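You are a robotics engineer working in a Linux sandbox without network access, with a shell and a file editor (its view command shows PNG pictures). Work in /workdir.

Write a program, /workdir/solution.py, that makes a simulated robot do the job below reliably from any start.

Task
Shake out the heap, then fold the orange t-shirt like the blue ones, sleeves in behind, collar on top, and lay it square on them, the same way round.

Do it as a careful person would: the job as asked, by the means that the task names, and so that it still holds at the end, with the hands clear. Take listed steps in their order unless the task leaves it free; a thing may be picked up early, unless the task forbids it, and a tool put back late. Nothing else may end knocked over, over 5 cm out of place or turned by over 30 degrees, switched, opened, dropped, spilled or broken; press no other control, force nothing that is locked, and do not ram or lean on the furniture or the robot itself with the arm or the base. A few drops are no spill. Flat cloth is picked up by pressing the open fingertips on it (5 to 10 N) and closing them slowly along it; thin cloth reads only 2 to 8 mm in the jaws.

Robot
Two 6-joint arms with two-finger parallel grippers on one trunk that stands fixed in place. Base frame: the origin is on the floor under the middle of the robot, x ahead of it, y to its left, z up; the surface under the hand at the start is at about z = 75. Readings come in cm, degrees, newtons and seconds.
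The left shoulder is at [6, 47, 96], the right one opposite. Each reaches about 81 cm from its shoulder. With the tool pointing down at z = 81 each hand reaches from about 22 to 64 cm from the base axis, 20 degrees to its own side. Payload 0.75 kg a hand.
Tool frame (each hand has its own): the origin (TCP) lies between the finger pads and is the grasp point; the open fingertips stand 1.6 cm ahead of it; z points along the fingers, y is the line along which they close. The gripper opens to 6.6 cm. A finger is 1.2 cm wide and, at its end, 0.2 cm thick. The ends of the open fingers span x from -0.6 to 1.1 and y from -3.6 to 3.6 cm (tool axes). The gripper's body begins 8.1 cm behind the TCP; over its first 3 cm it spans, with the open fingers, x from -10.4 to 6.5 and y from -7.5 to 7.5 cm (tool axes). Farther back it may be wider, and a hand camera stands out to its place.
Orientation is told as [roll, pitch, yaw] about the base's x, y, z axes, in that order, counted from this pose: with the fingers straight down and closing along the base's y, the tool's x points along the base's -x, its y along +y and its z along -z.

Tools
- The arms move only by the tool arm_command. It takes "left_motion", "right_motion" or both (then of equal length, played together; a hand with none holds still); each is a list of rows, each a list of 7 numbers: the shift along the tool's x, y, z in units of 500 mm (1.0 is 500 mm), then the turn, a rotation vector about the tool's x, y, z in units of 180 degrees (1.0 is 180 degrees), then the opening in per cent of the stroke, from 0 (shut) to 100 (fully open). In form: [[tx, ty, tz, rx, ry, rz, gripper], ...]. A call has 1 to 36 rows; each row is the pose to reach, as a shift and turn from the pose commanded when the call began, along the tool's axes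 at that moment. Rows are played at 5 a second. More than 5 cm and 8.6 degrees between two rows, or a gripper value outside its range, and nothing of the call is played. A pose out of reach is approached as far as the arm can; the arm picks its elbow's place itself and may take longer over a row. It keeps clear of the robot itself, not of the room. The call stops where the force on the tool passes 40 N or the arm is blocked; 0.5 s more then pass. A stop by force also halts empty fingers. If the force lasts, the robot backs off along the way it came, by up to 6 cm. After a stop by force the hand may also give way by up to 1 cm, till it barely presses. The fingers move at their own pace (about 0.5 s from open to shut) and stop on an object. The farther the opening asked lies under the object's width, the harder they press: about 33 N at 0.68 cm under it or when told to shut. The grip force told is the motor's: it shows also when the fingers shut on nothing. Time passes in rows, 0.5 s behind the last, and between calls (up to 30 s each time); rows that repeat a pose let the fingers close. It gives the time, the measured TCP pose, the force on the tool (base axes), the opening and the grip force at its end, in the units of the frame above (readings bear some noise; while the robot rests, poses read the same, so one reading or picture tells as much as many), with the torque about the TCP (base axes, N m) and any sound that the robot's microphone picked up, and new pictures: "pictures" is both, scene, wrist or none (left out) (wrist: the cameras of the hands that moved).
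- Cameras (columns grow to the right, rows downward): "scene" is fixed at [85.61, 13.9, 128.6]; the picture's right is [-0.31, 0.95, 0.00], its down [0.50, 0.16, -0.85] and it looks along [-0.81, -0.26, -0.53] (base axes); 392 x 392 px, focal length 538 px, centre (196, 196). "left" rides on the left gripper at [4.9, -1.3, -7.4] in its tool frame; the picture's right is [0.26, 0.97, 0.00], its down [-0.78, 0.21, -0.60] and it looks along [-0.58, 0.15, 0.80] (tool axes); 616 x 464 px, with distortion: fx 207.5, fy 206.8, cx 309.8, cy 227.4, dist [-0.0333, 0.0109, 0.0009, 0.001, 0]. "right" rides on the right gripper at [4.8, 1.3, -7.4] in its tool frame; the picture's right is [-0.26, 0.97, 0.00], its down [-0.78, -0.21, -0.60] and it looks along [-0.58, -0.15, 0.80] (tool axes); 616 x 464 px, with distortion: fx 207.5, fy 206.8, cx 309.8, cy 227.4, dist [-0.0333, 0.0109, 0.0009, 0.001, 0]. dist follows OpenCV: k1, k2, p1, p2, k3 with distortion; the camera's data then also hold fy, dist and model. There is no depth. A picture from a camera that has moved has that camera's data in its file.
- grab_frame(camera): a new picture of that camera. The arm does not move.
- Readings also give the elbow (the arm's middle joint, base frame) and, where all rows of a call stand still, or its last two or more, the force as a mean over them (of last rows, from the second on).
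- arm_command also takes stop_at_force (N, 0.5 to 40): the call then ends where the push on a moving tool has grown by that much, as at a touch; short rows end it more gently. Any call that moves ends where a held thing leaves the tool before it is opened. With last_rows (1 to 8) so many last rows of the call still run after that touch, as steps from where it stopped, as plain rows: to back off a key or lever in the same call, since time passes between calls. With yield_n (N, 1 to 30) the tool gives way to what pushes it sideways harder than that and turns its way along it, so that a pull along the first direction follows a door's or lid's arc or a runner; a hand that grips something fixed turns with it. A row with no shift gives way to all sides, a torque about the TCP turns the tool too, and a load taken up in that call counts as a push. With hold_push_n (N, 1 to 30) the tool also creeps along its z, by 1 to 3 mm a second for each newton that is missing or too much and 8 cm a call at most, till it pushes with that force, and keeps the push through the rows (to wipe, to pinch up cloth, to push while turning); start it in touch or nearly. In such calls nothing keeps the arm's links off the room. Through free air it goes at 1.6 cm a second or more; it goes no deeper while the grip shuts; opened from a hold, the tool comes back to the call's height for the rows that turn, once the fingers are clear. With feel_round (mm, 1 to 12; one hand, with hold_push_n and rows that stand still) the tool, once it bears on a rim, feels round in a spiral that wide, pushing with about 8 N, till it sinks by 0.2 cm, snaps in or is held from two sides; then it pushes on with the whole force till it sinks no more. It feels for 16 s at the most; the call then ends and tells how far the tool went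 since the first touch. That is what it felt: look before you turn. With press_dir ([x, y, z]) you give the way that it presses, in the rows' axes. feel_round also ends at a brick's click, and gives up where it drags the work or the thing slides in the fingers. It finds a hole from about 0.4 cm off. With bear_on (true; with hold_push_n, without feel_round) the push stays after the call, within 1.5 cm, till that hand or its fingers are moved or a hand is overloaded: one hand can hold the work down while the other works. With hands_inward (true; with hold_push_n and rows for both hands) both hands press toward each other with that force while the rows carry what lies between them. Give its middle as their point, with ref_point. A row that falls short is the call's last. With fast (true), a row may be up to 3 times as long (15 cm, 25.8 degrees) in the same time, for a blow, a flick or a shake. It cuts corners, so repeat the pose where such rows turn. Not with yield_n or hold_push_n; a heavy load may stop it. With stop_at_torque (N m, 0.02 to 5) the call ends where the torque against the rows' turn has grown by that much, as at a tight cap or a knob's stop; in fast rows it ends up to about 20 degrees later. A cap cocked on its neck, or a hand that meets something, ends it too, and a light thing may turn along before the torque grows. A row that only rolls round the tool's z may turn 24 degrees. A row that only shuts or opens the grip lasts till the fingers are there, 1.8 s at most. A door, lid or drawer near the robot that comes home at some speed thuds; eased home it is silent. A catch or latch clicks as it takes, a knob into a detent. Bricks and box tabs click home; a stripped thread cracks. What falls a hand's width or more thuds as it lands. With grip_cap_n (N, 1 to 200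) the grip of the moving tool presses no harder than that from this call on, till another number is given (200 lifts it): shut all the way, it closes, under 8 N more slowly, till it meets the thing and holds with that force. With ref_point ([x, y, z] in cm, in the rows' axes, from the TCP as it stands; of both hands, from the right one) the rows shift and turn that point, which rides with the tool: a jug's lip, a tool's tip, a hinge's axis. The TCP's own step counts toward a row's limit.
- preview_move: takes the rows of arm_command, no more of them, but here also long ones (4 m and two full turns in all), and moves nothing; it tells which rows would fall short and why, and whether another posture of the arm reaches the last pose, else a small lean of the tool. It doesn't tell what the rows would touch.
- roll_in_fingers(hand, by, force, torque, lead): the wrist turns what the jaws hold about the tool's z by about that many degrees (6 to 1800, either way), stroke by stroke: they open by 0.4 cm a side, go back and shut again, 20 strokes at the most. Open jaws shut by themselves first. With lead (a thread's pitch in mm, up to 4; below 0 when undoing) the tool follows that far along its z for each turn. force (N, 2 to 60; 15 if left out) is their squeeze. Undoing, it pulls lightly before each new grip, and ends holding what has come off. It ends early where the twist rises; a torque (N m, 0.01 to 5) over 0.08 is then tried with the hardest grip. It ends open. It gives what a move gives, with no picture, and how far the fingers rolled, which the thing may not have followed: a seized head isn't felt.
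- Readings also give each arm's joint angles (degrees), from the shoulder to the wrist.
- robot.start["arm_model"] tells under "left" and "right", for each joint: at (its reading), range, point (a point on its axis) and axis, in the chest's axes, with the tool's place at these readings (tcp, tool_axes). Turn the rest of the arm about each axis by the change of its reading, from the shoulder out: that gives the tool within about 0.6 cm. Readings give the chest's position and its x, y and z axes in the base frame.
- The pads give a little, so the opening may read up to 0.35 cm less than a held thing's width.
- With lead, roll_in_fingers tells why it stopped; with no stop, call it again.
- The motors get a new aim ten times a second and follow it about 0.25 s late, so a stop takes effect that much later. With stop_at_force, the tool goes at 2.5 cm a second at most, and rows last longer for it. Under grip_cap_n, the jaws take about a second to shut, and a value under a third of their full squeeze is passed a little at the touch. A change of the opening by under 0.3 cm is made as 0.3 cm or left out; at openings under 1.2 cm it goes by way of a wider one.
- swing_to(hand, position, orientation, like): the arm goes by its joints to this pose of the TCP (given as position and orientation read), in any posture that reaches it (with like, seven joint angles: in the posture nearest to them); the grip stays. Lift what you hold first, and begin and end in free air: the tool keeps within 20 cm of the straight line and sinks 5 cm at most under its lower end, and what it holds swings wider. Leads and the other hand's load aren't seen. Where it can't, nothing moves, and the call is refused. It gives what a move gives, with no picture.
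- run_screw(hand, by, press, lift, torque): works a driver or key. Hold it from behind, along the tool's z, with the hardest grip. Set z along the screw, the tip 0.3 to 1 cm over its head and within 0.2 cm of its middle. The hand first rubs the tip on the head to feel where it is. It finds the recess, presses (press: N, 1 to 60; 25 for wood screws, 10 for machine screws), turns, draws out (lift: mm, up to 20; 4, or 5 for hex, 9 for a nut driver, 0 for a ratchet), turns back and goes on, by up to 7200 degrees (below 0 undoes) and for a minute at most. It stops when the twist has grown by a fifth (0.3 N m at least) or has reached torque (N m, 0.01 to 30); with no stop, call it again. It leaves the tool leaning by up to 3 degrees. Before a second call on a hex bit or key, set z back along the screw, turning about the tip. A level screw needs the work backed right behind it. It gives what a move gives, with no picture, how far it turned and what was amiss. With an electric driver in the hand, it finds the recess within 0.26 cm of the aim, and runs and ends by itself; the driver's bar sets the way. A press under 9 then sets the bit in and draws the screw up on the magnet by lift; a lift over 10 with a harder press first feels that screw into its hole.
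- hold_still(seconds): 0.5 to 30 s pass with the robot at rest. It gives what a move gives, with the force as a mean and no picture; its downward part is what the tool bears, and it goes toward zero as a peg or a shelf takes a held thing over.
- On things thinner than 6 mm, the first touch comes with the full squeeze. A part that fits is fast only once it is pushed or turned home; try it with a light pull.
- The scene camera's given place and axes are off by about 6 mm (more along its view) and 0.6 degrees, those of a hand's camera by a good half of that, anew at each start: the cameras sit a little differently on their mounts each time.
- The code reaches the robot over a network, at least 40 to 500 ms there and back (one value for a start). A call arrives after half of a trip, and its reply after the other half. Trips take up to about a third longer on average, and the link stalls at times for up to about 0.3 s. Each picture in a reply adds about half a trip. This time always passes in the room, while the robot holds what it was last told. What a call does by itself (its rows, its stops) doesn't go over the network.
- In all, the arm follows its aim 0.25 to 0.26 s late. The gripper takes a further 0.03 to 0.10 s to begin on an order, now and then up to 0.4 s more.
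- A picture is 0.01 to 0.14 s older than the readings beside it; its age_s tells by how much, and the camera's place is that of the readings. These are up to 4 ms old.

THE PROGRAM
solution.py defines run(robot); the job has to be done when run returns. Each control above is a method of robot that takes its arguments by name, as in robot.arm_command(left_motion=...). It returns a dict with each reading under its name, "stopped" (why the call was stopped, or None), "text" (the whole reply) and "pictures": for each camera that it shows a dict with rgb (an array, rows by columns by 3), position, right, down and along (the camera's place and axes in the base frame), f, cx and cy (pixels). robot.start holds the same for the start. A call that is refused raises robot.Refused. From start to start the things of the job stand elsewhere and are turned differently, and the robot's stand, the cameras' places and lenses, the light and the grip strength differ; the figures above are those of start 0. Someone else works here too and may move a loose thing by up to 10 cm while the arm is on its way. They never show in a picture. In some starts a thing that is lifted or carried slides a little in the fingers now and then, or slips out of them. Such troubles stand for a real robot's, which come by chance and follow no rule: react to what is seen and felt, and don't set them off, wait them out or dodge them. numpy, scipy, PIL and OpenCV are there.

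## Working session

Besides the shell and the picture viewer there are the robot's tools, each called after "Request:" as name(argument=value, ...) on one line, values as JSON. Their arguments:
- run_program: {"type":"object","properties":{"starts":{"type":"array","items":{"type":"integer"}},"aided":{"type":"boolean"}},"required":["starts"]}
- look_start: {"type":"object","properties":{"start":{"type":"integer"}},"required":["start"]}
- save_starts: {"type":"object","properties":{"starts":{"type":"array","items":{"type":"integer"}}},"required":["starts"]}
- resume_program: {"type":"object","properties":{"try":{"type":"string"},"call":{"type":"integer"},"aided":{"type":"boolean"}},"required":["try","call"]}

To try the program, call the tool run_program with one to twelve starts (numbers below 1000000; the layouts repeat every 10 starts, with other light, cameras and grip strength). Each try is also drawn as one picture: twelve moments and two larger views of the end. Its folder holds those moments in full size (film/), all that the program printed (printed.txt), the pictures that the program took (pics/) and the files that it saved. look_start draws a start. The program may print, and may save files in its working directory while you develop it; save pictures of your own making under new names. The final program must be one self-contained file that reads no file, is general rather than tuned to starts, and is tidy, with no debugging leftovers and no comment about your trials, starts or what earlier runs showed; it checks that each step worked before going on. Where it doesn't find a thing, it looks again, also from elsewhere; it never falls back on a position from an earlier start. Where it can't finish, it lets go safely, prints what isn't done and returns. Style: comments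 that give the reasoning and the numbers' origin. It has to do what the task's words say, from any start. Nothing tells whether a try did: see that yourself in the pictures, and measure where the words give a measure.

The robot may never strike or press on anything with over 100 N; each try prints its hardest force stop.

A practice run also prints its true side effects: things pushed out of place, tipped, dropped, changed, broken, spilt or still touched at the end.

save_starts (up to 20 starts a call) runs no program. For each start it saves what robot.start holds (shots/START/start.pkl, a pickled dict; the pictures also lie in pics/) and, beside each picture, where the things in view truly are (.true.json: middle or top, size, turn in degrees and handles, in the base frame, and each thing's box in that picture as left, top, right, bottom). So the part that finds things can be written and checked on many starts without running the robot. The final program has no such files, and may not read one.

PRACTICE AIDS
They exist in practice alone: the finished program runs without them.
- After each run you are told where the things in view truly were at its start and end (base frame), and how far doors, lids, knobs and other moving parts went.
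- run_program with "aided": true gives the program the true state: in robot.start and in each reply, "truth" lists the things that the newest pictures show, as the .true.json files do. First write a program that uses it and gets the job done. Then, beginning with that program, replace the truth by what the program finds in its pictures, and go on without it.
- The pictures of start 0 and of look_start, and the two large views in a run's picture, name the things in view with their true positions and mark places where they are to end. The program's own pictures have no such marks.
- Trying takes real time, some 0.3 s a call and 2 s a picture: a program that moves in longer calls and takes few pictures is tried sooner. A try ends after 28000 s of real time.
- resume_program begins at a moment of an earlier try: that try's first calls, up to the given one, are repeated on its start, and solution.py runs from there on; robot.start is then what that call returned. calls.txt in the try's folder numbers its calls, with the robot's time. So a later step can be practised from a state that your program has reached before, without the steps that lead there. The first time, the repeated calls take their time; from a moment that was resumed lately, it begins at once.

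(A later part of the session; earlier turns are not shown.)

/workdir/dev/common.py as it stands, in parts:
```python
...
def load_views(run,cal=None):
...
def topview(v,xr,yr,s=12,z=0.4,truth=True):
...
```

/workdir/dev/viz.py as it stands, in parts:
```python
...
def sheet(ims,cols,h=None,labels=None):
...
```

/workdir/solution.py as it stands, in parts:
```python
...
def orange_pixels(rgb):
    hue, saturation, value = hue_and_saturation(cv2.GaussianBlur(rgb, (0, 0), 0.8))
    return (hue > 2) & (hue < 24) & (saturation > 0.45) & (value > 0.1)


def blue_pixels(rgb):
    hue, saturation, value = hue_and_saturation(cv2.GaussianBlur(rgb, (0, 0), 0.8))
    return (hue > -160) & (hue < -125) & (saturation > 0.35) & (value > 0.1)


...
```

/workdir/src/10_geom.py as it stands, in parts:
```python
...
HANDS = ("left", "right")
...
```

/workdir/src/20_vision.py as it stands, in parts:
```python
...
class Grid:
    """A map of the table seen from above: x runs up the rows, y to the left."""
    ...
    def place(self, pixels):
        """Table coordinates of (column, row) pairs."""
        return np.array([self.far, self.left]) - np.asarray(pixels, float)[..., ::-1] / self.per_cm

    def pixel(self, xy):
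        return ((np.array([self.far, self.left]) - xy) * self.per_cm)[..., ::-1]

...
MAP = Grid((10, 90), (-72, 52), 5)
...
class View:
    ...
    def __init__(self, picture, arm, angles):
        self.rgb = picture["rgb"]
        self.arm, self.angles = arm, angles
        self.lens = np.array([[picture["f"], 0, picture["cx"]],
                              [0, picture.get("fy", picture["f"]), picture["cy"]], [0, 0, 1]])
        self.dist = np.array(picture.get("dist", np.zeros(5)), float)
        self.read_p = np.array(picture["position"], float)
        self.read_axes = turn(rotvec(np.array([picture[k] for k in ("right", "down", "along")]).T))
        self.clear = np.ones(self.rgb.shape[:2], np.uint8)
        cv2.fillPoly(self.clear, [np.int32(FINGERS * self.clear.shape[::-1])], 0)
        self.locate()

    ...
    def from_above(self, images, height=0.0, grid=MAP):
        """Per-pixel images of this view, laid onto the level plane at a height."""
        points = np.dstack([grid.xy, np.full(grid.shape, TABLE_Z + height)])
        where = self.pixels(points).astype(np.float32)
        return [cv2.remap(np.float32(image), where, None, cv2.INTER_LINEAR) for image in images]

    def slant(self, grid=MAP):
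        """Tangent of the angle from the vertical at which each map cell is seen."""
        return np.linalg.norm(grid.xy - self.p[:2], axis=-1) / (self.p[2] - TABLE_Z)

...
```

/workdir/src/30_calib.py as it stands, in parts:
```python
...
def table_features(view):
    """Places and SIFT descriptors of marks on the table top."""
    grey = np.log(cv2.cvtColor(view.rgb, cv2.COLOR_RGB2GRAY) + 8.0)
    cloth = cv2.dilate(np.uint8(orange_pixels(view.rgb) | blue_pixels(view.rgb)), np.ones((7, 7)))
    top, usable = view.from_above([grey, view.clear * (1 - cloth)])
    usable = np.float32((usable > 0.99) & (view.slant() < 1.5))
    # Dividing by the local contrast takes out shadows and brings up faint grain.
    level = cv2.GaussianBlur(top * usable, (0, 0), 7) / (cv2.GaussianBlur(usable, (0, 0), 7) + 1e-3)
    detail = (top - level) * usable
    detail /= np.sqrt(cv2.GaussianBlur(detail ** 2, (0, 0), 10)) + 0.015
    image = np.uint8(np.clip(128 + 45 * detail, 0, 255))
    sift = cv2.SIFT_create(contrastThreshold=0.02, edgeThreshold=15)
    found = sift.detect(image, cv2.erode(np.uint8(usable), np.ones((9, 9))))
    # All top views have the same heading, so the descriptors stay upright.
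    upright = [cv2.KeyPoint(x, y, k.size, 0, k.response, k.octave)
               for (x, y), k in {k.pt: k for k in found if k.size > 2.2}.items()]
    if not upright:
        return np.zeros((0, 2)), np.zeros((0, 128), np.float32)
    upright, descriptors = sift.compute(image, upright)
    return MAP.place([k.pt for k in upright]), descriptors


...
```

```bash
cd /workdir && cat dev/viz.py; for i in 2 3 4 5 6 8 7 10 11; do echo "# x$i"; cat dev/x$i.py; done; cat > dev/t3.py <<'E'
exec(open('/workdir/dev/common.py').read())
ims=[];lab=[]
for s in range(10,20):
    V,log=load_views('022_start%d'%s)
    for i in (12,16):
        ims.append(V[i].rgb[...,::-1]); lab.append('%d %d'%(s,i))
cv2.imwrite('/workdir/pics/a.png',sheet(ims,4,h=300,labels=lab))
E
python dev/t3.py
```

```text
import cv2, numpy as np, json, pickle, glob, os
def project(cam,P):
    P=np.asarray(P,float); d=P-np.asarray(cam['position'])
    x=d@np.asarray(cam['right']); y=d@np.asarray(cam['down']); z=d@np.asarray(cam['along'])
    z=np.where(z<0.1,np.nan,z); x=x/z; y=y/z
    if 'dist' in cam:
        k1,k2,p1,p2,k3=cam['dist']; r2=x*x+y*y
        x=np.where(r2>4.5,np.nan,x)
        k=1+k1*r2+k2*r2*r2
        x,y=x*k+2*p1*x*y+p2*(r2+2*x*x), y*k+p1*(r2+2*y*y)+2*p2*x*y
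    return np.stack([cam['f']*x+cam['cx'],cam.get('fy',cam['f'])*y+cam['cy']],-1)
def ortho(cam,img,z=75,xr=(10,85),yr=(-65,55),s=8):
    xs=np.arange(xr[1],xr[0],-1/s); ys=np.arange(yr[1],yr[0],-1/s)
    X,Y=np.meshgrid(xs,ys,indexing='ij')
    uv=np.nan_to_num(project(cam,np.stack([X,Y,np.full_like(X,z)],-1)),nan=-10).astype(np.float32)
    return cv2.remap(img,uv[...,0],uv[...,1],cv2.INTER_CUBIC)
def grid(o,xr=(10,85),yr=(-65,55),s=8,step=10):
    o=o.copy()
    for x in range(int(np.ceil(xr[0]/step))*step,int(xr[1])+1,step):
        r=int((xr[1]-x)*s); cv2.line(o,(0,r),(o.shape[1],r),(200,200,200),1); cv2.putText(o,str(x),(2,r-2),0,0.4,(255,255,255),1)
    for y in range(int(np.ceil(yr[0]/step))*step,int(yr[1])+1,step):
        c=int((yr[1]-y)*s); cv2.line(o,(c,0),(c,o.shape[0]),(200,200,200),1); cv2.putText(o,str(y),(c+2,12),0,0.4,(255,255,255),1)
    return o
def load(p):
    return json.load(open(p[:-4]+'.json')), cv2.imread(p)
def sheet(ims,cols,h=None,labels=None):
    ims=[cv2.cvtColor(i,cv2.COLOR_GRAY2BGR) if i.ndim==2 else i for i in ims]
    if h: ims=[cv2.resize(i,(int(i.shape[1]*h/i.shape[0]),h),interpolation=cv2.INTER_AREA) for i in ims]
    H=max(i.shape[0] for i in ims); W=max(i.shape[1] for i in ims)
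    rows=(len(ims)+cols-1)//cols
    o=np.zeros((rows*H,cols*W,3),np.uint8)
    for k,i in enumerate(ims):
        r,c=divmod(k,cols); o[r*H:r*H+i.shape[0],c*W:c*W+i.shape[1]]=i
        if labels: cv2.putText(o,str(labels[k]),(c*W+3,r*H+14),0,0.5,(0,255,255),1)
    return o
# x2
CAL=None
def experiment(s,b):
    do_calib(s,b)
    b.move({'left':[park('left')]})
    s.snap('right','heap'); scene(s,'heap'); t=s.shirt()
    A=np.array(t['own_corners'][0][:2]); d=unit(np.array(t['centre'][:2])-A)
    g=pinch(s,b,{'right':(A+2.2*d,azimuth(d))})
    x=33; y=-8
    b.move({'right':[g['right'].moved((0,0,15)),inward('right',x,y,46,45)]})
    shake(b,['right'],(0,0,-8)); s.note('shaken'); scene(s,'hang')
    b.move({'right':[inward('right',x,y+6,44,45),inward('right',x,y+3,38,45),inward('right',x,y-17,24,30)]},step=3.5,rest=1)
    b.move({'left':[inward('left',x,14,24,20)]}); s.snap('left','tail'); scene(s,'tail')
    t=s.shirt(); C=np.array(t['own_corners']); k=int(np.argmax(C[:,1])); print('tail is corner',k)
    g=pinch(s,b,{'left':(C[k,:2]+[0,-2.2],90)})
    b.move({'left':[g['left'].moved((0,-3,10))]})
    b.move(pair([(x,30)],-5,18,45)); scene(s,'diag'); s.note('diag')
    shake(b,HANDS,(0,0,-8)); scene(s,'diag shaken'); s.note('diag')
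    b.move(pair([(25,27),(27,21),(47,3)],-5,18,30),step=4,rest=1); scene(s,'laid')
    b.grip({h:[4.0] for h in HANDS})
    b.move({h:[b.pose(h).moved((0,SIDE[h]*3,8))] for h in HANDS})
    look(s,b,'laid',-5); scene(s,'laid')
# x3
CAL='/workdir/runs/010_start3/cal.pkl'
def experiment(s,b):
    L=np.array([42.0,9.7]); R=np.array([27.3,-3.2]); F=facing(L,R); d=heading(azimuth(L-R)-90)
    g=edge_pinch(s,b,{'left':(L,d,F['left'].axes,2.2,3.2,0.7),'right':(R,d,F['right'].axes,2.0,3.2,0.7)},keep=False)
    for h in HANDS: s.snap(h,'shut')
    half=np.linalg.norm(L-R)/2; yc=-9
    b.move({h:[p.moved((0,0,10))] for h,p in g.items()}); s.note('lifted')
    b.move(pair([(36,38)],yc,half,45),rest=2); scene(s,'hang')
    shake(b,HANDS,(0,0,-8)); scene(s,'shaken'); s.note('shaken')
    b.move(pair([(21,36),(22,29),(36,14),(50,4),(53,2)],yc,half,30),step=4,rest=1); scene(s,'laid'); s.note('laid')
    b.grip({h:[4.0] for h in HANDS})
    b.move({h:[b.pose(h).moved((2,SIDE[h]*1,8))] for h in HANDS})
    survey(s,b,'flat',yc,36); scene(s,'flat')
# x4
CAL='/workdir/runs/010_start3/cal.pkl'
def experiment(s,b):
    for x,(dl,ol,sl),(dr,o_r,sr),keep in ((36,(2.0,3.0,1.0),(2.0,2.5,0.0),False),(29,(1.3,2.6,0.5),(2.0,3.2,0.5),True)):
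        g=edge_pinch(s,b,{'left':((x,3.3),(0,-1),attitude(0,10,0),dl,ol,sl),'right':((x,-22.6),(0,1),attitude(0,0,0),dr,o_r,sr)},keep=keep)
        for h in HANDS: s.snap(h,'shut')
        b.move({h:[p.moved((0,-SIDE[h]*1.5,6))] for h,p in g.items()},step=2); s.note('lifted')
        for h in HANDS: s.snap(h,'lifted')
        scene(s,'lifted')
        b.move({h:[p.moved((0,SIDE[h]*1.0,1.5))] for h,p in g.items()},step=2)
        b.grip({h:[3.0] for h in HANDS})
        b.move({h:[p.moved((0,SIDE[h]*2.0,8)).opened(3.0)] for h,p in g.items()})
        scene(s,'released')
# x5
CAL='/workdir/runs/010_start3/cal.pkl'
def experiment(s,b):
    o=np.array([44,-8.7]); U=heading(-4); V=heading(86); w=7.7
    for h,c in (('right',(48.3,-29.4)),('left',(49.7,10.0))):
        d=-SIDE[h]*V
        b.move({OTHER[h]:[park(OTHER[h])]})
        g=edge_pinch(s,b,{h:(c,d,attitude(-4,5,-4),2.6,3.4,0.7)},keep=False)[h]
        end=mirror_pt(c,o+SIDE[h]*w*V,V)-d*1.5
        b.move({h:[g.moved((0,0,2.5))]})
        b.move({h:arc(g,end,9,2.0)},step=3,rest=1); s.note('folded'); scene(s,'held')
        let_go(s,b,[h],2.0,{h:d*1.5})
        survey(s,b,'sleeve',-9,40); scene(s,'sleeve')
# x6
CAL='/workdir/runs/010_start3/cal.pkl'
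def experiment(s,b):
    o=np.array([44,-8.7]); U=heading(-4); V=heading(86); w=7.7
    h='left'; c=(31,3.4); d=-V
    b.move({OTHER[h]:[park(OTHER[h])]})
    g=edge_pinch(s,b,{h:(c,d,attitude(-4,5,-4),2.0,3.2,0.7)},keep=False)[h]
    end=np.array([30.5,-5.0])
    b.move({h:[g.moved((0,0,2.5))]})
    b.move({h:arc(g,end,4,1.5,n=4)},step=2,rest=1); s.note('folded'); scene(s,'held')
    let_go(s,b,[h],2.0,{h:d*1.5})
    survey(s,b,'hem',-9,36); scene(s,'hem')
# x8
CAL=None
import re
def prev(s,b,ways):
    kw={}
    for h,way in ways.items():
        p0,a0=b.arms[h].forward(b.angles(h))[:2]
        kw[h+'_motion']=[np.r_[a0.T@(p.p-p0)/50,rotvec(a0.T@p.axes)/np.pi,100*p.opening/6.6].tolist() for p in way]
    r=s.r.preview_move(**kw); return r
def first(t):
    m=re.search(r'row (\d+): ([^;)]*)',t); return (int(m.group(1)),m.group(2)[:30]) if m else None
def experiment(s,b):
    b.move({'left':[park('left')],'right':[mirrored('right',36,-10,95,90,0,0)]})
    xs=np.arange(32,17,-0.5)
    r=prev(s,b,{'right':[tip_pose(at((x,-10),0),attitude(90,35,90),3.4) for x in xs]}); print({k:v for k,v in r.items()})
    for z in (0,2):
      for yaw,lean,tw in [(0,0,0),(45,0,0),(90,0,0),(135,0,0),(180,0,0),(90,15,90),(90,25,90),(90,35,90),(90,45,90),(75,35,75),(105,35,105),(120,35,120),(135,35,135),(45,35,45),(0,20,0),(0,10,0),(90,35,105),(90,35,120),(180,20,180)]:
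        r=prev(s,b,{'right':[tip_pose(at((x,-10),z),attitude(yaw,lean,tw),3.4) for x in xs]}); f=first(r['text'])
        print(z,yaw,lean,tw,(xs[f[0]-1],f[1]) if f else None)
    b.move(pair([(40,12)],0,14,30))
    hs=np.arange(12,1,-0.5)
    for az,lean in [(90,0),(90,15),(90,25),(90,35),(90,45),(60,35),(45,35),(120,35),(0,0),(180,0)]:
        r=prev(s,b,{h:[tip_pose(at((40,SIDE[h]*k),2),attitude(-SIDE[h]*az,lean,-SIDE[h]*az),3.4) for k in hs] for h in HANDS}); f=first(r['text'])
        print('pair',az,lean,(2*hs[f[0]-1],f[1]) if f else None)
# x7
CAL='/workdir/runs/010_start3/cal.pkl'
def experiment(s,b):
    L=np.array([26.3,-1.8]); R=np.array([24.0,-15.0])
    g=edge_pinch(s,b,{'left':(L,heading(-20),attitude(-110,25,-110),4.0,5.0,0.8),'right':(R,heading(20),attitude(110,25,110),4.0,5.0,0.8)},keep=False,n=7)
    b.move({h:[p.moved((0,0,4))] for h,p in g.items()}); s.note('up')
    for h in HANDS: s.snap(h,'up')
    E={'left':((51.5,-4.0),attitude(-60,35,-60)),'right':((52.5,-15.2),attitude(65,30,65))}
    b.move({h:arc(g[h],E[h][0],10,3.0,E[h][1]) for h in HANDS},step=3,rest=1); s.note('folded'); scene(s,'held')
    let_go(s,b,HANDS,2.5,{h:(1.5,0) for h in HANDS})
    survey(s,b,'half',-9,42); scene(s,'half')
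# x10
CAL='/workdir/runs/010_start3/cal.pkl'
def experiment(s,b):
    h='right'; b.move({'left':[park('left')]})
    g=edge_pinch(s,b,{h:((40.2,-8.5),heading(-2),attitude(88,0,0),3.5,5.5,0.7)},keep=False,n=7,hover=5)[h]
    b.move({h:[g.moved((0.5,0,5))]}); s.note('up'); s.snap(h,'up')
    b.move({h:[g.moved((5,0,11)),g.moved((10,-3,25))]},step=3,rest=1); scene(s,'hang')
    c=np.array([32.2,-45.6]); U=heading(8); ax=attitude(-82)
    P=lambda u,z,a=ax: tip_pose(at(c+u*U,z),a)
    b.move({h:[tip_pose(at((42,-28),25),attitude(0)),P(9,25)]},step=3,rest=2); scene(s,'over')
    b.move({h:[P(9,20),P(4,17),P(-4,11),P(-8,6.5)]},step=2.5,rest=1); scene(s,'laid'); s.note('laid')
    let_go(s,b,[h],3.0,{h:-1.0*U})
    b.move({h:[mirrored('right',40,-45,104,0,0,0)]},rest=1); s.snap(h,'end'); scene(s,'end')
    b.move({h:[mirrored('right',32,-45,104,180,0,0)]},rest=1); s.snap(h,'end')
# x11
CAL=None
def experiment(s,b):
    do_calib(s,b)
    survey4(s,b,(38,-3),'heap')
    s.tag='pile'
    for yaw in (15,105,160,-75):
        b.move({'right':[overlook(b,'right',(37,-42),yaw,33,0)]},rest=1); b.view('right')
```

View /workdir/pics/a.png

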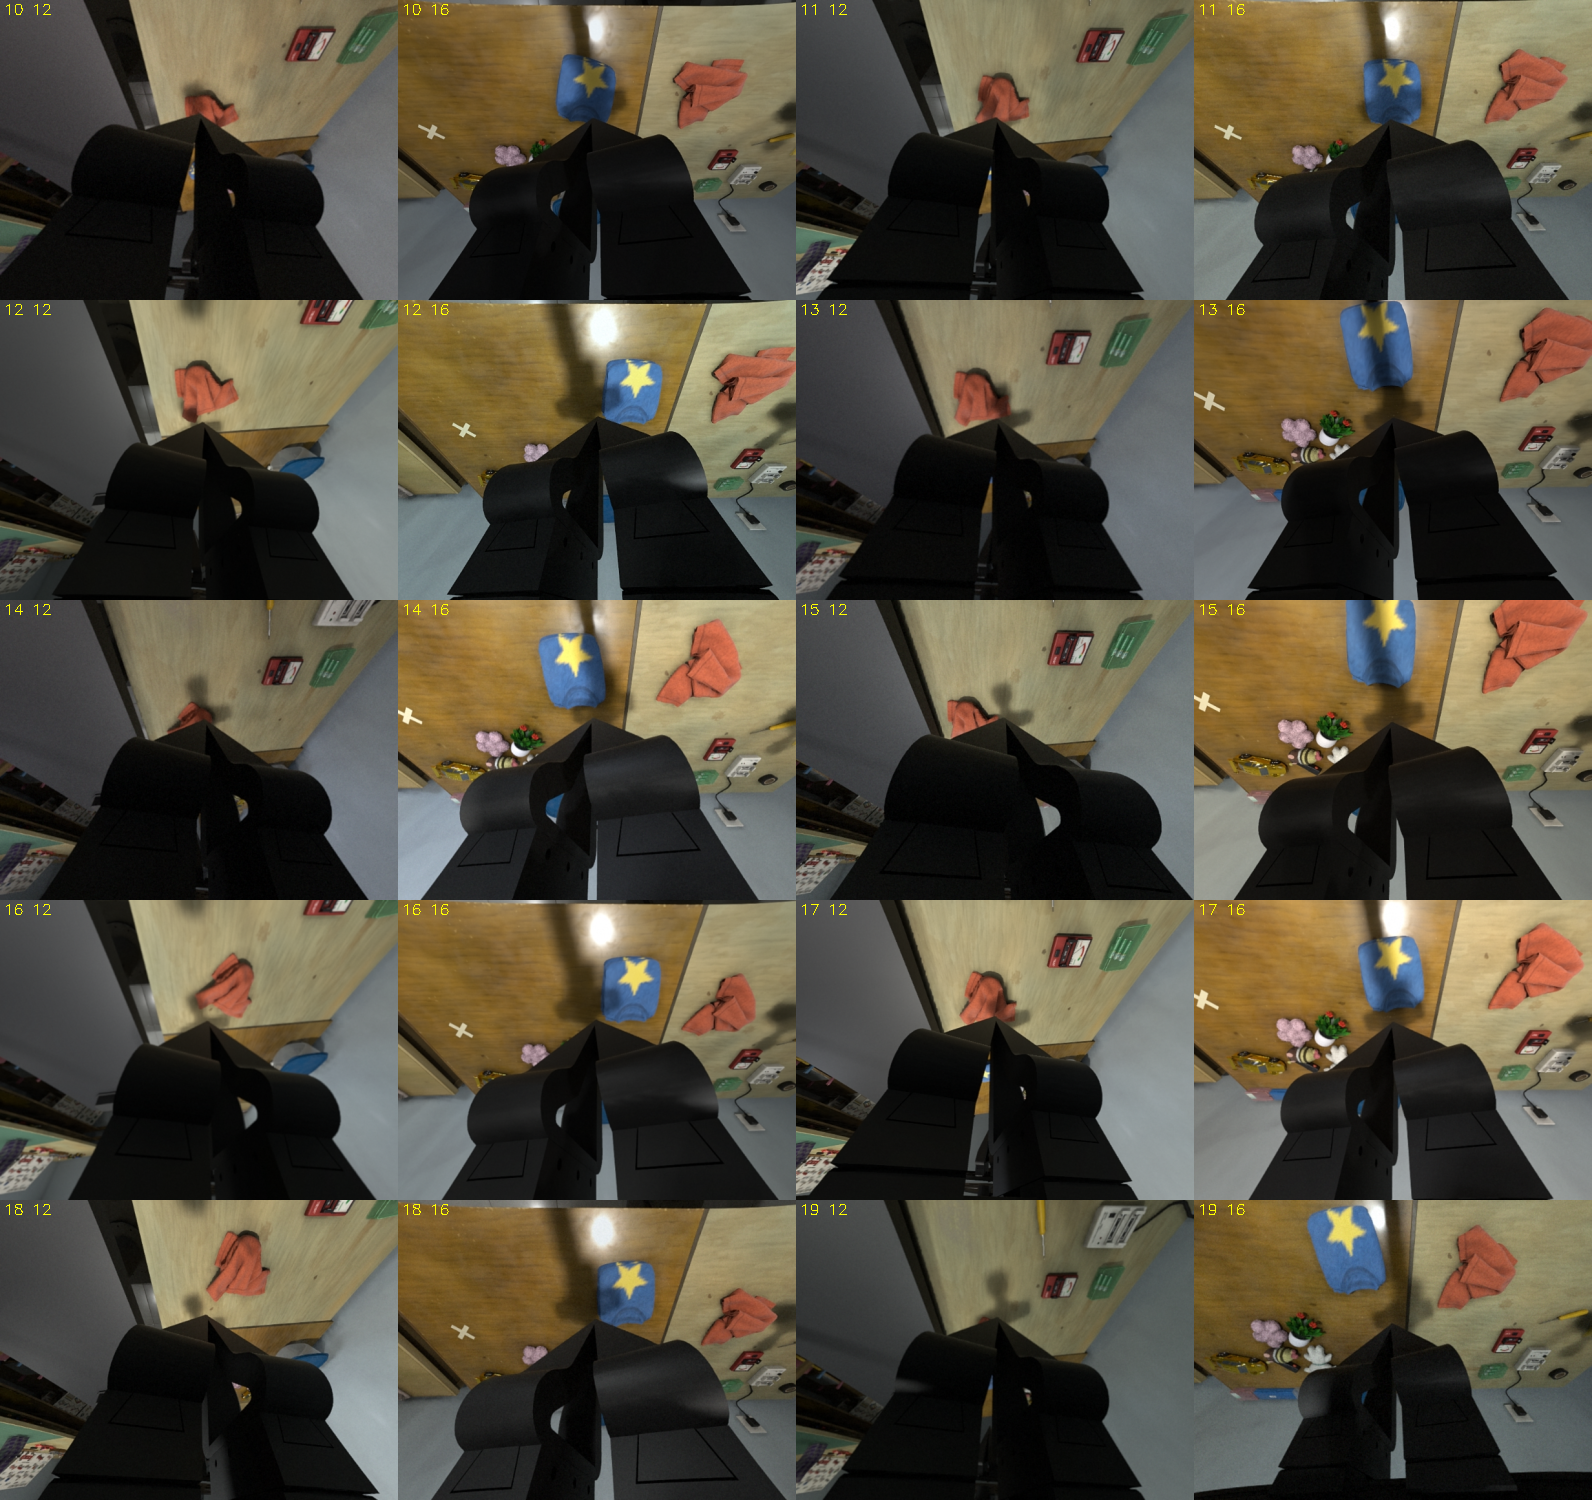

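```bash
cd /workdir && cat > dev/t4.py <<'E'
exec(open('/workdir/dev/common.py').read())
ims=[];lab=[]
for run,xr,yr,z in (('013',(20,64),(-33,15),.5),('015',(20,64),(-33,15),.8),('020',(20,64),(-33,15),1.5),('021',(15,59),(-68,-20),6)):
    V,log=load_views(run+'_start3')
    idx=[i for i,v in enumerate(V) if v][-2:]
    for i in idx: ims.append(topview(V[i],xr,yr,9,z)); lab.append('%s %d'%(run,i))
    ims.append(cv2.resize(log[[i for i,v in enumerate(V) if not v][-1]]['pic']['rgb'][...,::-1],(396,396))); lab.append(run)
cv2.imwrite('/workdir/pics/a.png',sheet(ims,3,labels=lab))
E
python dev/t4.py; ls runs/021_start3 runs/021_start3/film
```

```text
runs/021_start3:
cal.pkl
calls.pkl
calls.txt
film
film.png
log.pkl
pics
printed.txt
solution.py

runs/021_start3/film:
00_185s.png
01_197s.png
02_197s.png
03_207s.png
04_220s.png
05_220s.png
06_220s.png
07_225s.png
08_229s.png
09_235s.png
10_235s.png
11_241s.png
```

View /workdir/pics/a.png

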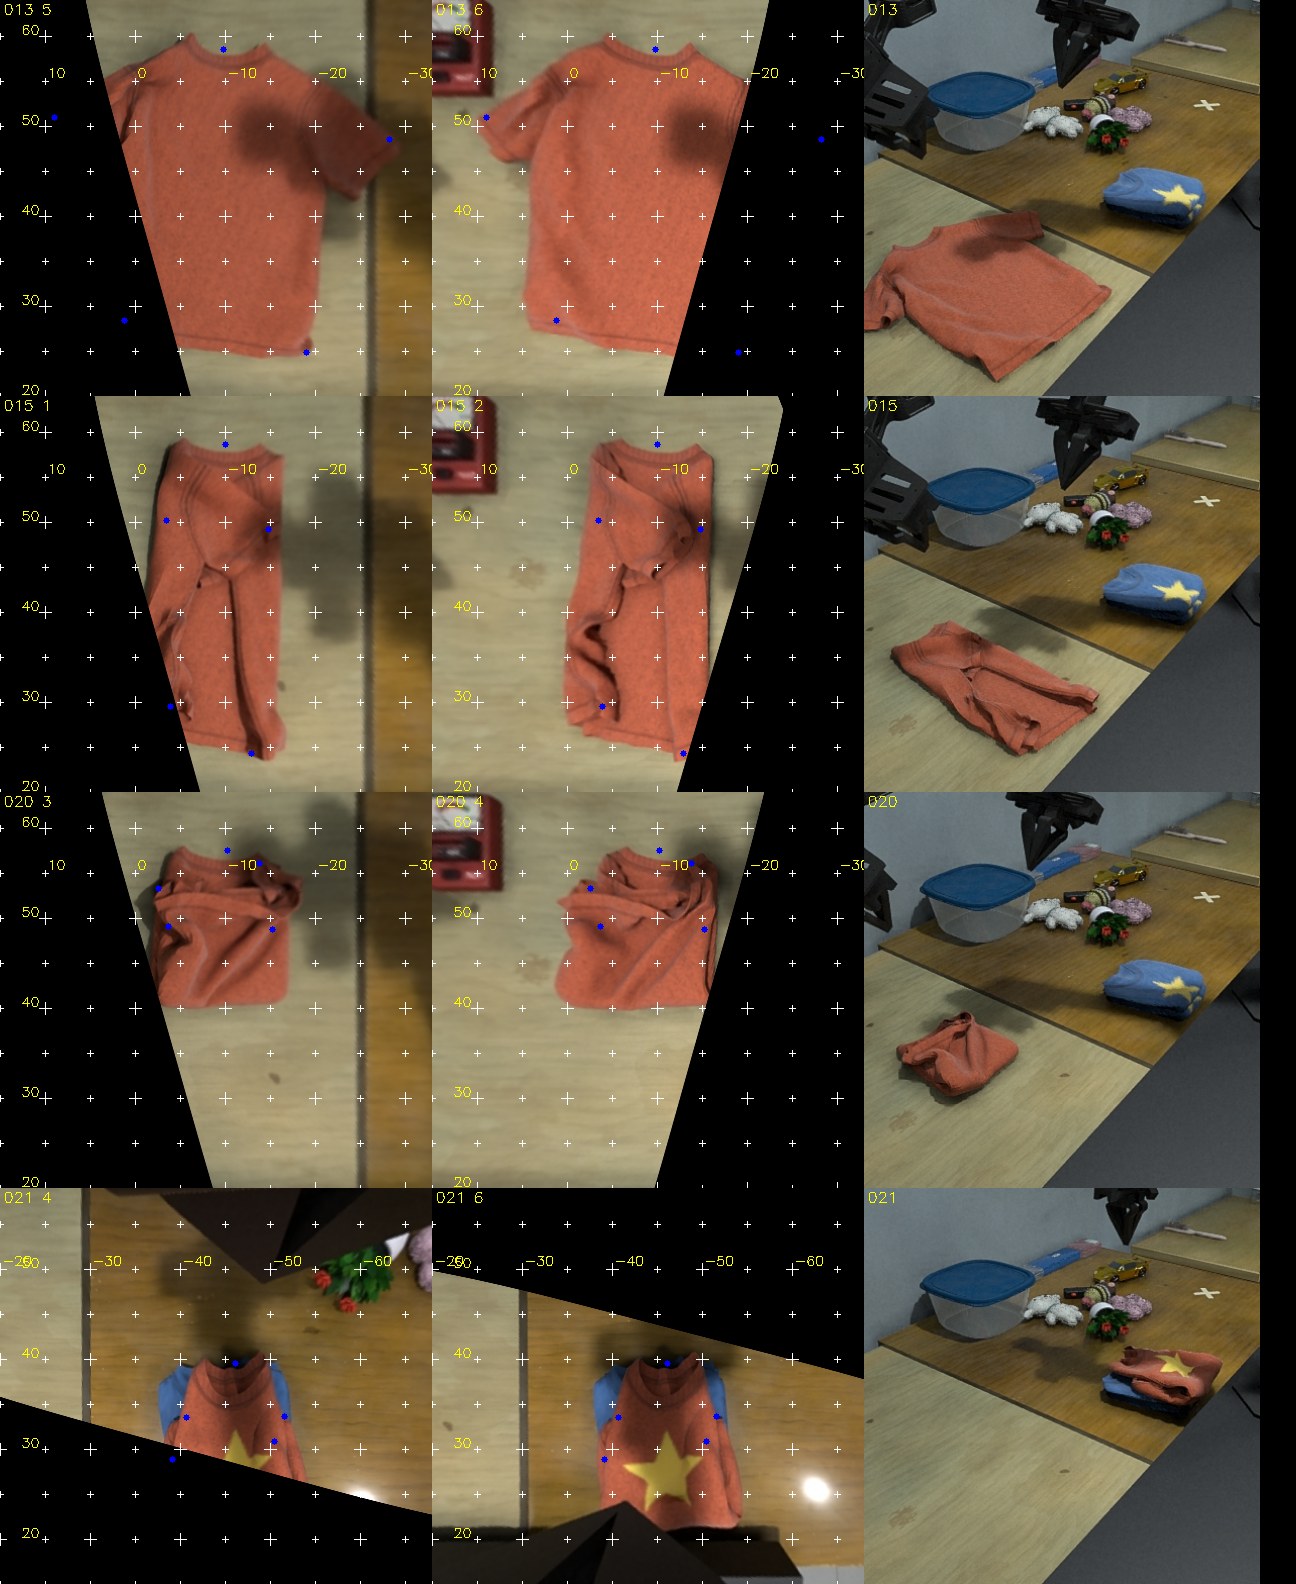

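```bash
cd /workdir && cat > dev/t5.py <<'E'
exec(open('/workdir/dev/common.py').read())
def chroma(rgb):
    f=np.log(cv2.GaussianBlur(np.float32(rgb),(0,0),0.8)+2)
    return f[...,0]-f[...,1],f[...,2]-f[...,1],np.exp(f.max(-1))
for s in range(10,20):
    V,log=load_views('022_start%d'%s)
    T={}
    for v in V:
        for t in v.truth or []: T.setdefault(t['name'],t)
    if s==10:
        for k,t in T.items(): print(k,{a:b for a,b in t.items() if a not in('name','box')})
    sh=[t for k,t in T.items() if 'orange' in k][0]; c=np.array(sh['centre'][:2])
    for cam in HANDS:
        out={'shirt':[], 'pale':[], 'brown':[]}
        for v in V:
            if v.cam!=cam: continue
            r,b,val=chroma(v.rgb); ok=v.clear>0
            R,B,Vv,O=v.from_above([r,b,val,v.clear],2.0)
            d=np.linalg.norm(MAP.xy-c,axis=-1); good=(O>.99)&(v.slant()<1.2)
            X,Y=MAP.xy[...,0],MAP.xy[...,1]
            for k,m in (('shirt',d<4),('pale',(d>20)&(d<24)&(X>26)&(X<50)&(Y>-10)),('brown',(Y<-62)&(X>25)&(X<40))):
                m=m&good; out[k].append(np.c_[R[m],B[m],Vv[m]])
        print(s,cam[0],*['%s r %s b %s v %s'%(k,*[np.round(np.percentile(np.vstack(o)[:,i],[2,50,98]),2 if i<2 else 0) for i in range(3)]) for k,o in out.items() if sum(map(len,o))>20 and k!='pale'], 'pale',np.median(np.vstack(out['pale']),0) if sum(map(len,out['pale'])) else '')
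E
python dev/t5.py
```

```text
orange t-shirt {'centre': [41.2, -8.8, 77.1], 'corners': [[53.7, -12.0, 75.4], [40.9, -0.6, 77.7], [33.1, -2.1, 76.0], [37.7, -19.8, 76.4]], 'top_z': 81.2, 'own_corners': [[38.5, -18.5, 75.2], [42.6, -15.2, 77.1], [52.8, -12.7, 75.3], [34.2, -1.7, 75.1]], 'lies_open': 0.27, 'neck': [50.3, -8.3, 75.8]}
folded blue t-shirt {'centre': [42.1, -44.4, 78.0], 'size': [16.3, 17.8, 2.0], 'yaw': -102.0, 'tilt': 0, 'foot_top_z': [77.0, 79.0]}
screwdriver {'centre': [59.2, 26.3, 75.8], 'size': [13.4, 1.9, 1.6], 'yaw': -70.0, 'tilt': 0, 'foot_top_z': [75.0, 76.6]}
test button {'centre': [65.0, 12.0, 77.0], 'moves': 'slides', 'axis': [0.0, 0.0, -1.0], 'now': -0.0, 'shut_open': [0.0, 0.3]}
battery tester {'centre': [69.0, 12.0, 76.5], 'size': [7.4, 10.5, 3.1], 'yaw': -90.0, 'tilt': 0, 'foot_top_z': [75.0, 78.1]}
charger switch {'centre': [75.0, 29.4, 77.9], 'moves': 'slides', 'axis': [0.0, -1.0, 0.0], 'now': 0.0, 'shut_open': [0.0, 1.4]}
duster {'centre': [59.0, 48.0, 75.3], 'corners': [[67.6, 41.5, 75.1], [65.4, 56.3, 75.1], [50.4, 54.5, 75.1], [52.8, 39.6, 75.1]], 'top_z': 76.5, 'own_corners': [[50.4, 54.5, 75.1], [50.4, 53.9, 75.3], [50.8, 54.0, 75.4], [51.2, 54.3, 75.6]], 'lies_open': 0.27}
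10 l shirt r [0.59 0.69 0.81] b [-0.41 -0.3  -0.21] v [ 71. 158. 198.] pale [  0.11  -0.29 154.75]
10 r shirt r [0.61 0.67 0.75] b [-0.38 -0.31 -0.25] v [ 68. 141. 181.] brown r [0.08 0.27 0.31] b [-0.91 -0.73 -0.11] v [107. 127. 194.] pale [  0.06  -0.28 149.01]
11 l shirt r [0.54 0.63 0.7 ] b [-0.36 -0.29 -0.2 ] v [ 80. 143. 165.] pale [  0.04  -0.27 133.34]
11 r shirt r [0.58 0.63 0.72] b [-0.42 -0.32 -0.25] v [ 78. 153. 183.] brown r [0.03 0.25 0.29] b [-0.92 -0.72 -0.08] v [123. 142. 223.] pale [  0.03  -0.28 145.09]
12 l shirt r [0.55 0.63 0.7 ] b [-0.38 -0.33 -0.25] v [108. 178. 208.] pale [  0.07  -0.3  156.19]
12 r shirt r [0.52 0.58 0.64] b [-0.34 -0.3  -0.23] v [117. 179. 205.] brown r [0.01 0.21 0.24] b [-0.89 -0.67 -0.07] v [115. 133. 211.] pale [  0.    -0.27 159.36]
13 l shirt r [0.56 0.65 0.72] b [-0.33 -0.27 -0.2 ] v [ 92. 159. 180.] pale [  0.07  -0.26 146.68]
13 r shirt r [0.62 0.67 0.74] b [-0.39 -0.32 -0.26] v [ 74. 158. 187.] brown r [0.26 0.28 0.32] b [-0.93 -0.78 -0.63] v [107. 128. 148.] pale [  0.07  -0.29 142.24]
14 l shirt r [0.54 0.66 0.79] b [-0.36 -0.28 -0.18] v [ 87. 158. 191.] pale [  0.09  -0.28 146.42]
14 r shirt r [0.61 0.67 0.73] b [-0.4  -0.34 -0.26] v [ 77. 122. 227.] brown r [0.01 0.26 0.28] b [-0.87 -0.71 -0.06] v [147. 171. 256.] pale [  0.07  -0.3  174.07]
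15 l shirt r [0.52 0.61 0.76] b [-0.39 -0.29 -0.2 ] v [ 67. 173. 202.] pale [  0.05  -0.27 157.71]
15 r shirt r [0.63 0.67 0.75] b [-0.45 -0.38 -0.32] v [ 88. 203. 237.] brown r [0.16 0.29 0.33] b [-0.95 -0.79 -0.25] v [148. 163. 216.] pale [  0.09  -0.33 183.46]
16 l shirt r [0.52 0.64 0.79] b [-0.44 -0.3  -0.2 ] v [ 77. 169. 194.] pale [  0.06  -0.28 163.64]
16 r shirt r [0.6  0.65 0.73] b [-0.36 -0.32 -0.26] v [ 99. 167. 192.] brown r [0.05 0.27 0.3 ] b [-0.89 -0.67 -0.08] v [114. 130. 229.] pale [  0.06  -0.29 145.08]
17 l shirt r [0.54 0.64 0.71] b [-0.38 -0.32 -0.24] v [ 92. 173. 198.] pale [  0.07  -0.29 164.53]
17 r shirt r [0.62 0.67 0.73] b [-0.39 -0.36 -0.3 ] v [ 90. 196. 224.] brown r [0.14 0.29 0.33] b [-0.96 -0.78 -0.2 ] v [145. 161. 225.] pale [  0.09  -0.31 171.83]
18 l shirt r [0.53 0.65 0.74] b [-0.38 -0.32 -0.21] v [104. 171. 196.] pale [  0.06  -0.29 167.61]
18 r shirt r [0.63 0.68 0.77] b [-0.42 -0.35 -0.28] v [ 74. 137. 156.] brown r [0.06 0.28 0.32] b [-0.97 -0.71 -0.1 ] v [ 94. 115. 201.] pale [  0.07  -0.3  137.47]
19 l shirt r [0.51 0.61 0.71] b [-0.39 -0.31 -0.21] v [ 89. 143. 166.] pale [  0.05  -0.31 134.79]
19 r shirt r [0.59 0.64 0.74] b [-0.45 -0.34 -0.27] v [ 62. 127. 177.] brown r [0.19 0.23 0.26] b [-0.95 -0.76 -0.55] v [108. 124. 144.] pale [  0.04  -0.3  143.55]
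```

```bash
cd /workdir && cat > src/25_colour.py <<'E'


# ---------------------------------------------------------------- colours
# Log ratios of the channels don't change with shade or exposure. As (red over
# green, blue over green), the orange cloth is about (0.65, -0.3), pale wood
# (0.05, -0.3), brown wood (0.27, -0.75), the yellow print (0.1, -0.85) and the
# blue cloth (-0.45, 0.4); a camera's cast shifts them all by about 0.05.

def colours(rgb):
    """Masks of orange, yellow, blue, wood, and of what is dark or grey as the robot is."""
    red, green, blue = cv2.split(np.log(cv2.GaussianBlur(np.float32(rgb), (0, 0), 0.7) + 2))
    r, b = red - green, blue - green
    dark = np.maximum(red, blue) < np.log(35)
    # Both woods give 0.06 on this scale and the cloth 0.65; the limit lies midway.
    orange = (r + 0.45 * (b + 0.3) > 0.36) & (b < -0.1) & (b > -0.7) & ~dark
    return {"orange": orange,
            "yellow": (b < -0.55) & (r < 0.3) & ~dark,
            "blue": (b - r > 0.3) & (b > 0.1) & ~dark,
            "wood": (b < -0.13) & (b > -1.1) & (r > -0.1) & (r < 0.4) & ~orange & ~dark,
            "dull": dark | ((np.abs(r) < 0.15) & (np.abs(b - 0.03) < 0.15))}


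def largest_piece(mask):
    """The largest connected part of a mask, with its holes filled."""
    labels, count = ndimage.label(mask)
    if not count:
        return mask
    return ndimage.binary_fill_holes(labels == 1 + np.bincount(labels.ravel())[1:].argmax())


def disc(radius):
    size = 2 * round(radius * MAP.per_cm) + 1
    return cv2.getStructuringElement(cv2.MORPH_ELLIPSE, (size, size))


def area(mask):
    return mask.sum() / MAP.per_cm ** 2


class Sight:
    """What several views together show on a level plane.

    A thing's picture spills over the table behind it, another way in each
    view, so its outline is what all views that see a place agree on.
    """

    def __init__(self, views, height=0.5):
        self.views = views
        names = ("orange", "yellow", "blue", "wood")
        self.votes = {name: np.zeros(MAP.shape) for name in names}
        self.covered, self.seen = np.zeros(MAP.shape), np.zeros(MAP.shape)
        for view in views:
            clear, dull, *masks = view.from_above(
                [view.clear, view.colours["dull"], *(view.colours[name] for name in names)], height)
            covered = (clear > 0.99) & (view.slant() < 1.5)
            self.covered += covered
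            # Where an arm is in the way, this view has no vote.
            seen = covered & (dull < 0.5)
            self.seen += seen
            for name, mask in zip(names, masks):
                self.votes[name] += seen & (mask > 0.5)

    def piece(self, colour):
        """Outline of the largest garment of this colour, with its print."""
        votes = self.votes[colour]
        mask = (votes > 0) & (votes + self.votes["yellow"] * (votes < 0) >= self.seen)
        return largest_piece(cv2.morphologyEx(np.uint8(mask), cv2.MORPH_OPEN, disc(0.3)) > 0)
E
python - <<'E'
import re
p='/workdir/src/20_vision.py'; s=open(p).read()
s=s.replace('''        self.rgb = picture["rgb"]
''','''        self.rgb = picture["rgb"]
        self.colours = colours(self.rgb)
''')
open(p,'w').write(s)
p='/workdir/src/30_calib.py'; s=open(p).read()
s=s.replace('np.uint8(orange_pixels(view.rgb) | blue_pixels(view.rgb))','np.uint8(view.colours["orange"] | view.colours["blue"])')
open(p,'w').write(s)
E
cat >> dev/common.py <<'E'
def mosaic(views,g=MAP,z=0.5):
    """top view from the least slanted view that sees each cell"""
    best=np.full(g.shape,1e9); out=np.zeros(g.shape+(3,),np.uint8)
    for v in views:
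        im,ok=v.from_above([v.rgb,v.clear],z,g); sl=np.where((ok>.99)&(im.max(-1)>30),v.slant(g),1e9)
        m=sl<best; out[m]=np.uint8(np.clip(im[m],0,255))[:,::-1]; best[m]=sl[m]
    return out
def outline_on(o,g,mask,col=(0,255,0)):
    for c in cv2.findContours(np.uint8(mask),cv2.RETR_LIST,cv2.CHAIN_APPROX_NONE)[0]:
        poly_on(o,g,MAP.place(c[:,0]),col)
def poly_on(o,g,P,col=(0,255,0),closed=True):
    cv2.polylines(o,[np.int32(np.round(16*g.pixel(np.array(P,float))))],closed,col,1,cv2.LINE_AA,4)
def dot_on(o,g,p,col=(255,0,0),r=3,text=None):
    c=tuple(int(k) for k in np.round(g.pixel(np.array(p[:2],float)))); cv2.circle(o,c,r,col,-1)
    if text: cv2.putText(o,text,(c[0]+4,c[1]),0,0.4,col,1)
def ticks(o,g):
    x1,y1=g.xy[0,0]; x0,y0=g.xy[-1,-1]
    for x in range(int(np.ceil(x0/10))*10,int(x1)+1,10):
        for y in range(int(np.ceil(y0/10))*10,int(y1)+1,10):
            c,r=np.int32(g.pixel(np.array([x,y],float))); cv2.drawMarker(o,(int(c),int(r)),(255,255,255),cv2.MARKER_CROSS,5)
            if x<x0+10: cv2.putText(o,str(y),(int(c)+2,o.shape[0]-3),0,0.35,(0,255,255),1)
            if y>y1-10: cv2.putText(o,str(x),(1,int(r)+4),0,0.35,(0,255,255),1)
def truth_of(views,key='orange'):
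    for v in views[::-1]:
        for t in v.truth or []:
            if key in t['name']: return t
E
cat > dev/t6.py <<'E'
exec(open('/workdir/dev/common.py').read())
ims=[];lab=[]
for s in range(10,20):
    V,log=load_views('022_start%d'%s)
    S=Sight(V[12:16]); t=truth_of(V); c=np.round(t['centre'][:2])
    g=Grid((c[0]-18,c[0]+18),(c[1]-18,c[1]+18),9); o=mosaic(V[12:16],g,1.0); ticks(o,g)
    outline_on(o,g,S.piece('orange')); outline_on(o,g,Sight(V).piece('orange'),(255,255,0))
    for k,p in enumerate(t['own_corners']): dot_on(o,g,p,text='%d %.1f'%(k,p[2]-75))
    dot_on(o,g,t['neck'],(255,0,255))
    ims.append(o); lab.append(s)
cv2.imwrite('/workdir/pics/a.png',sheet(ims,5,labels=lab))
E
python dev/t6.py
```

```text
(no output)
```

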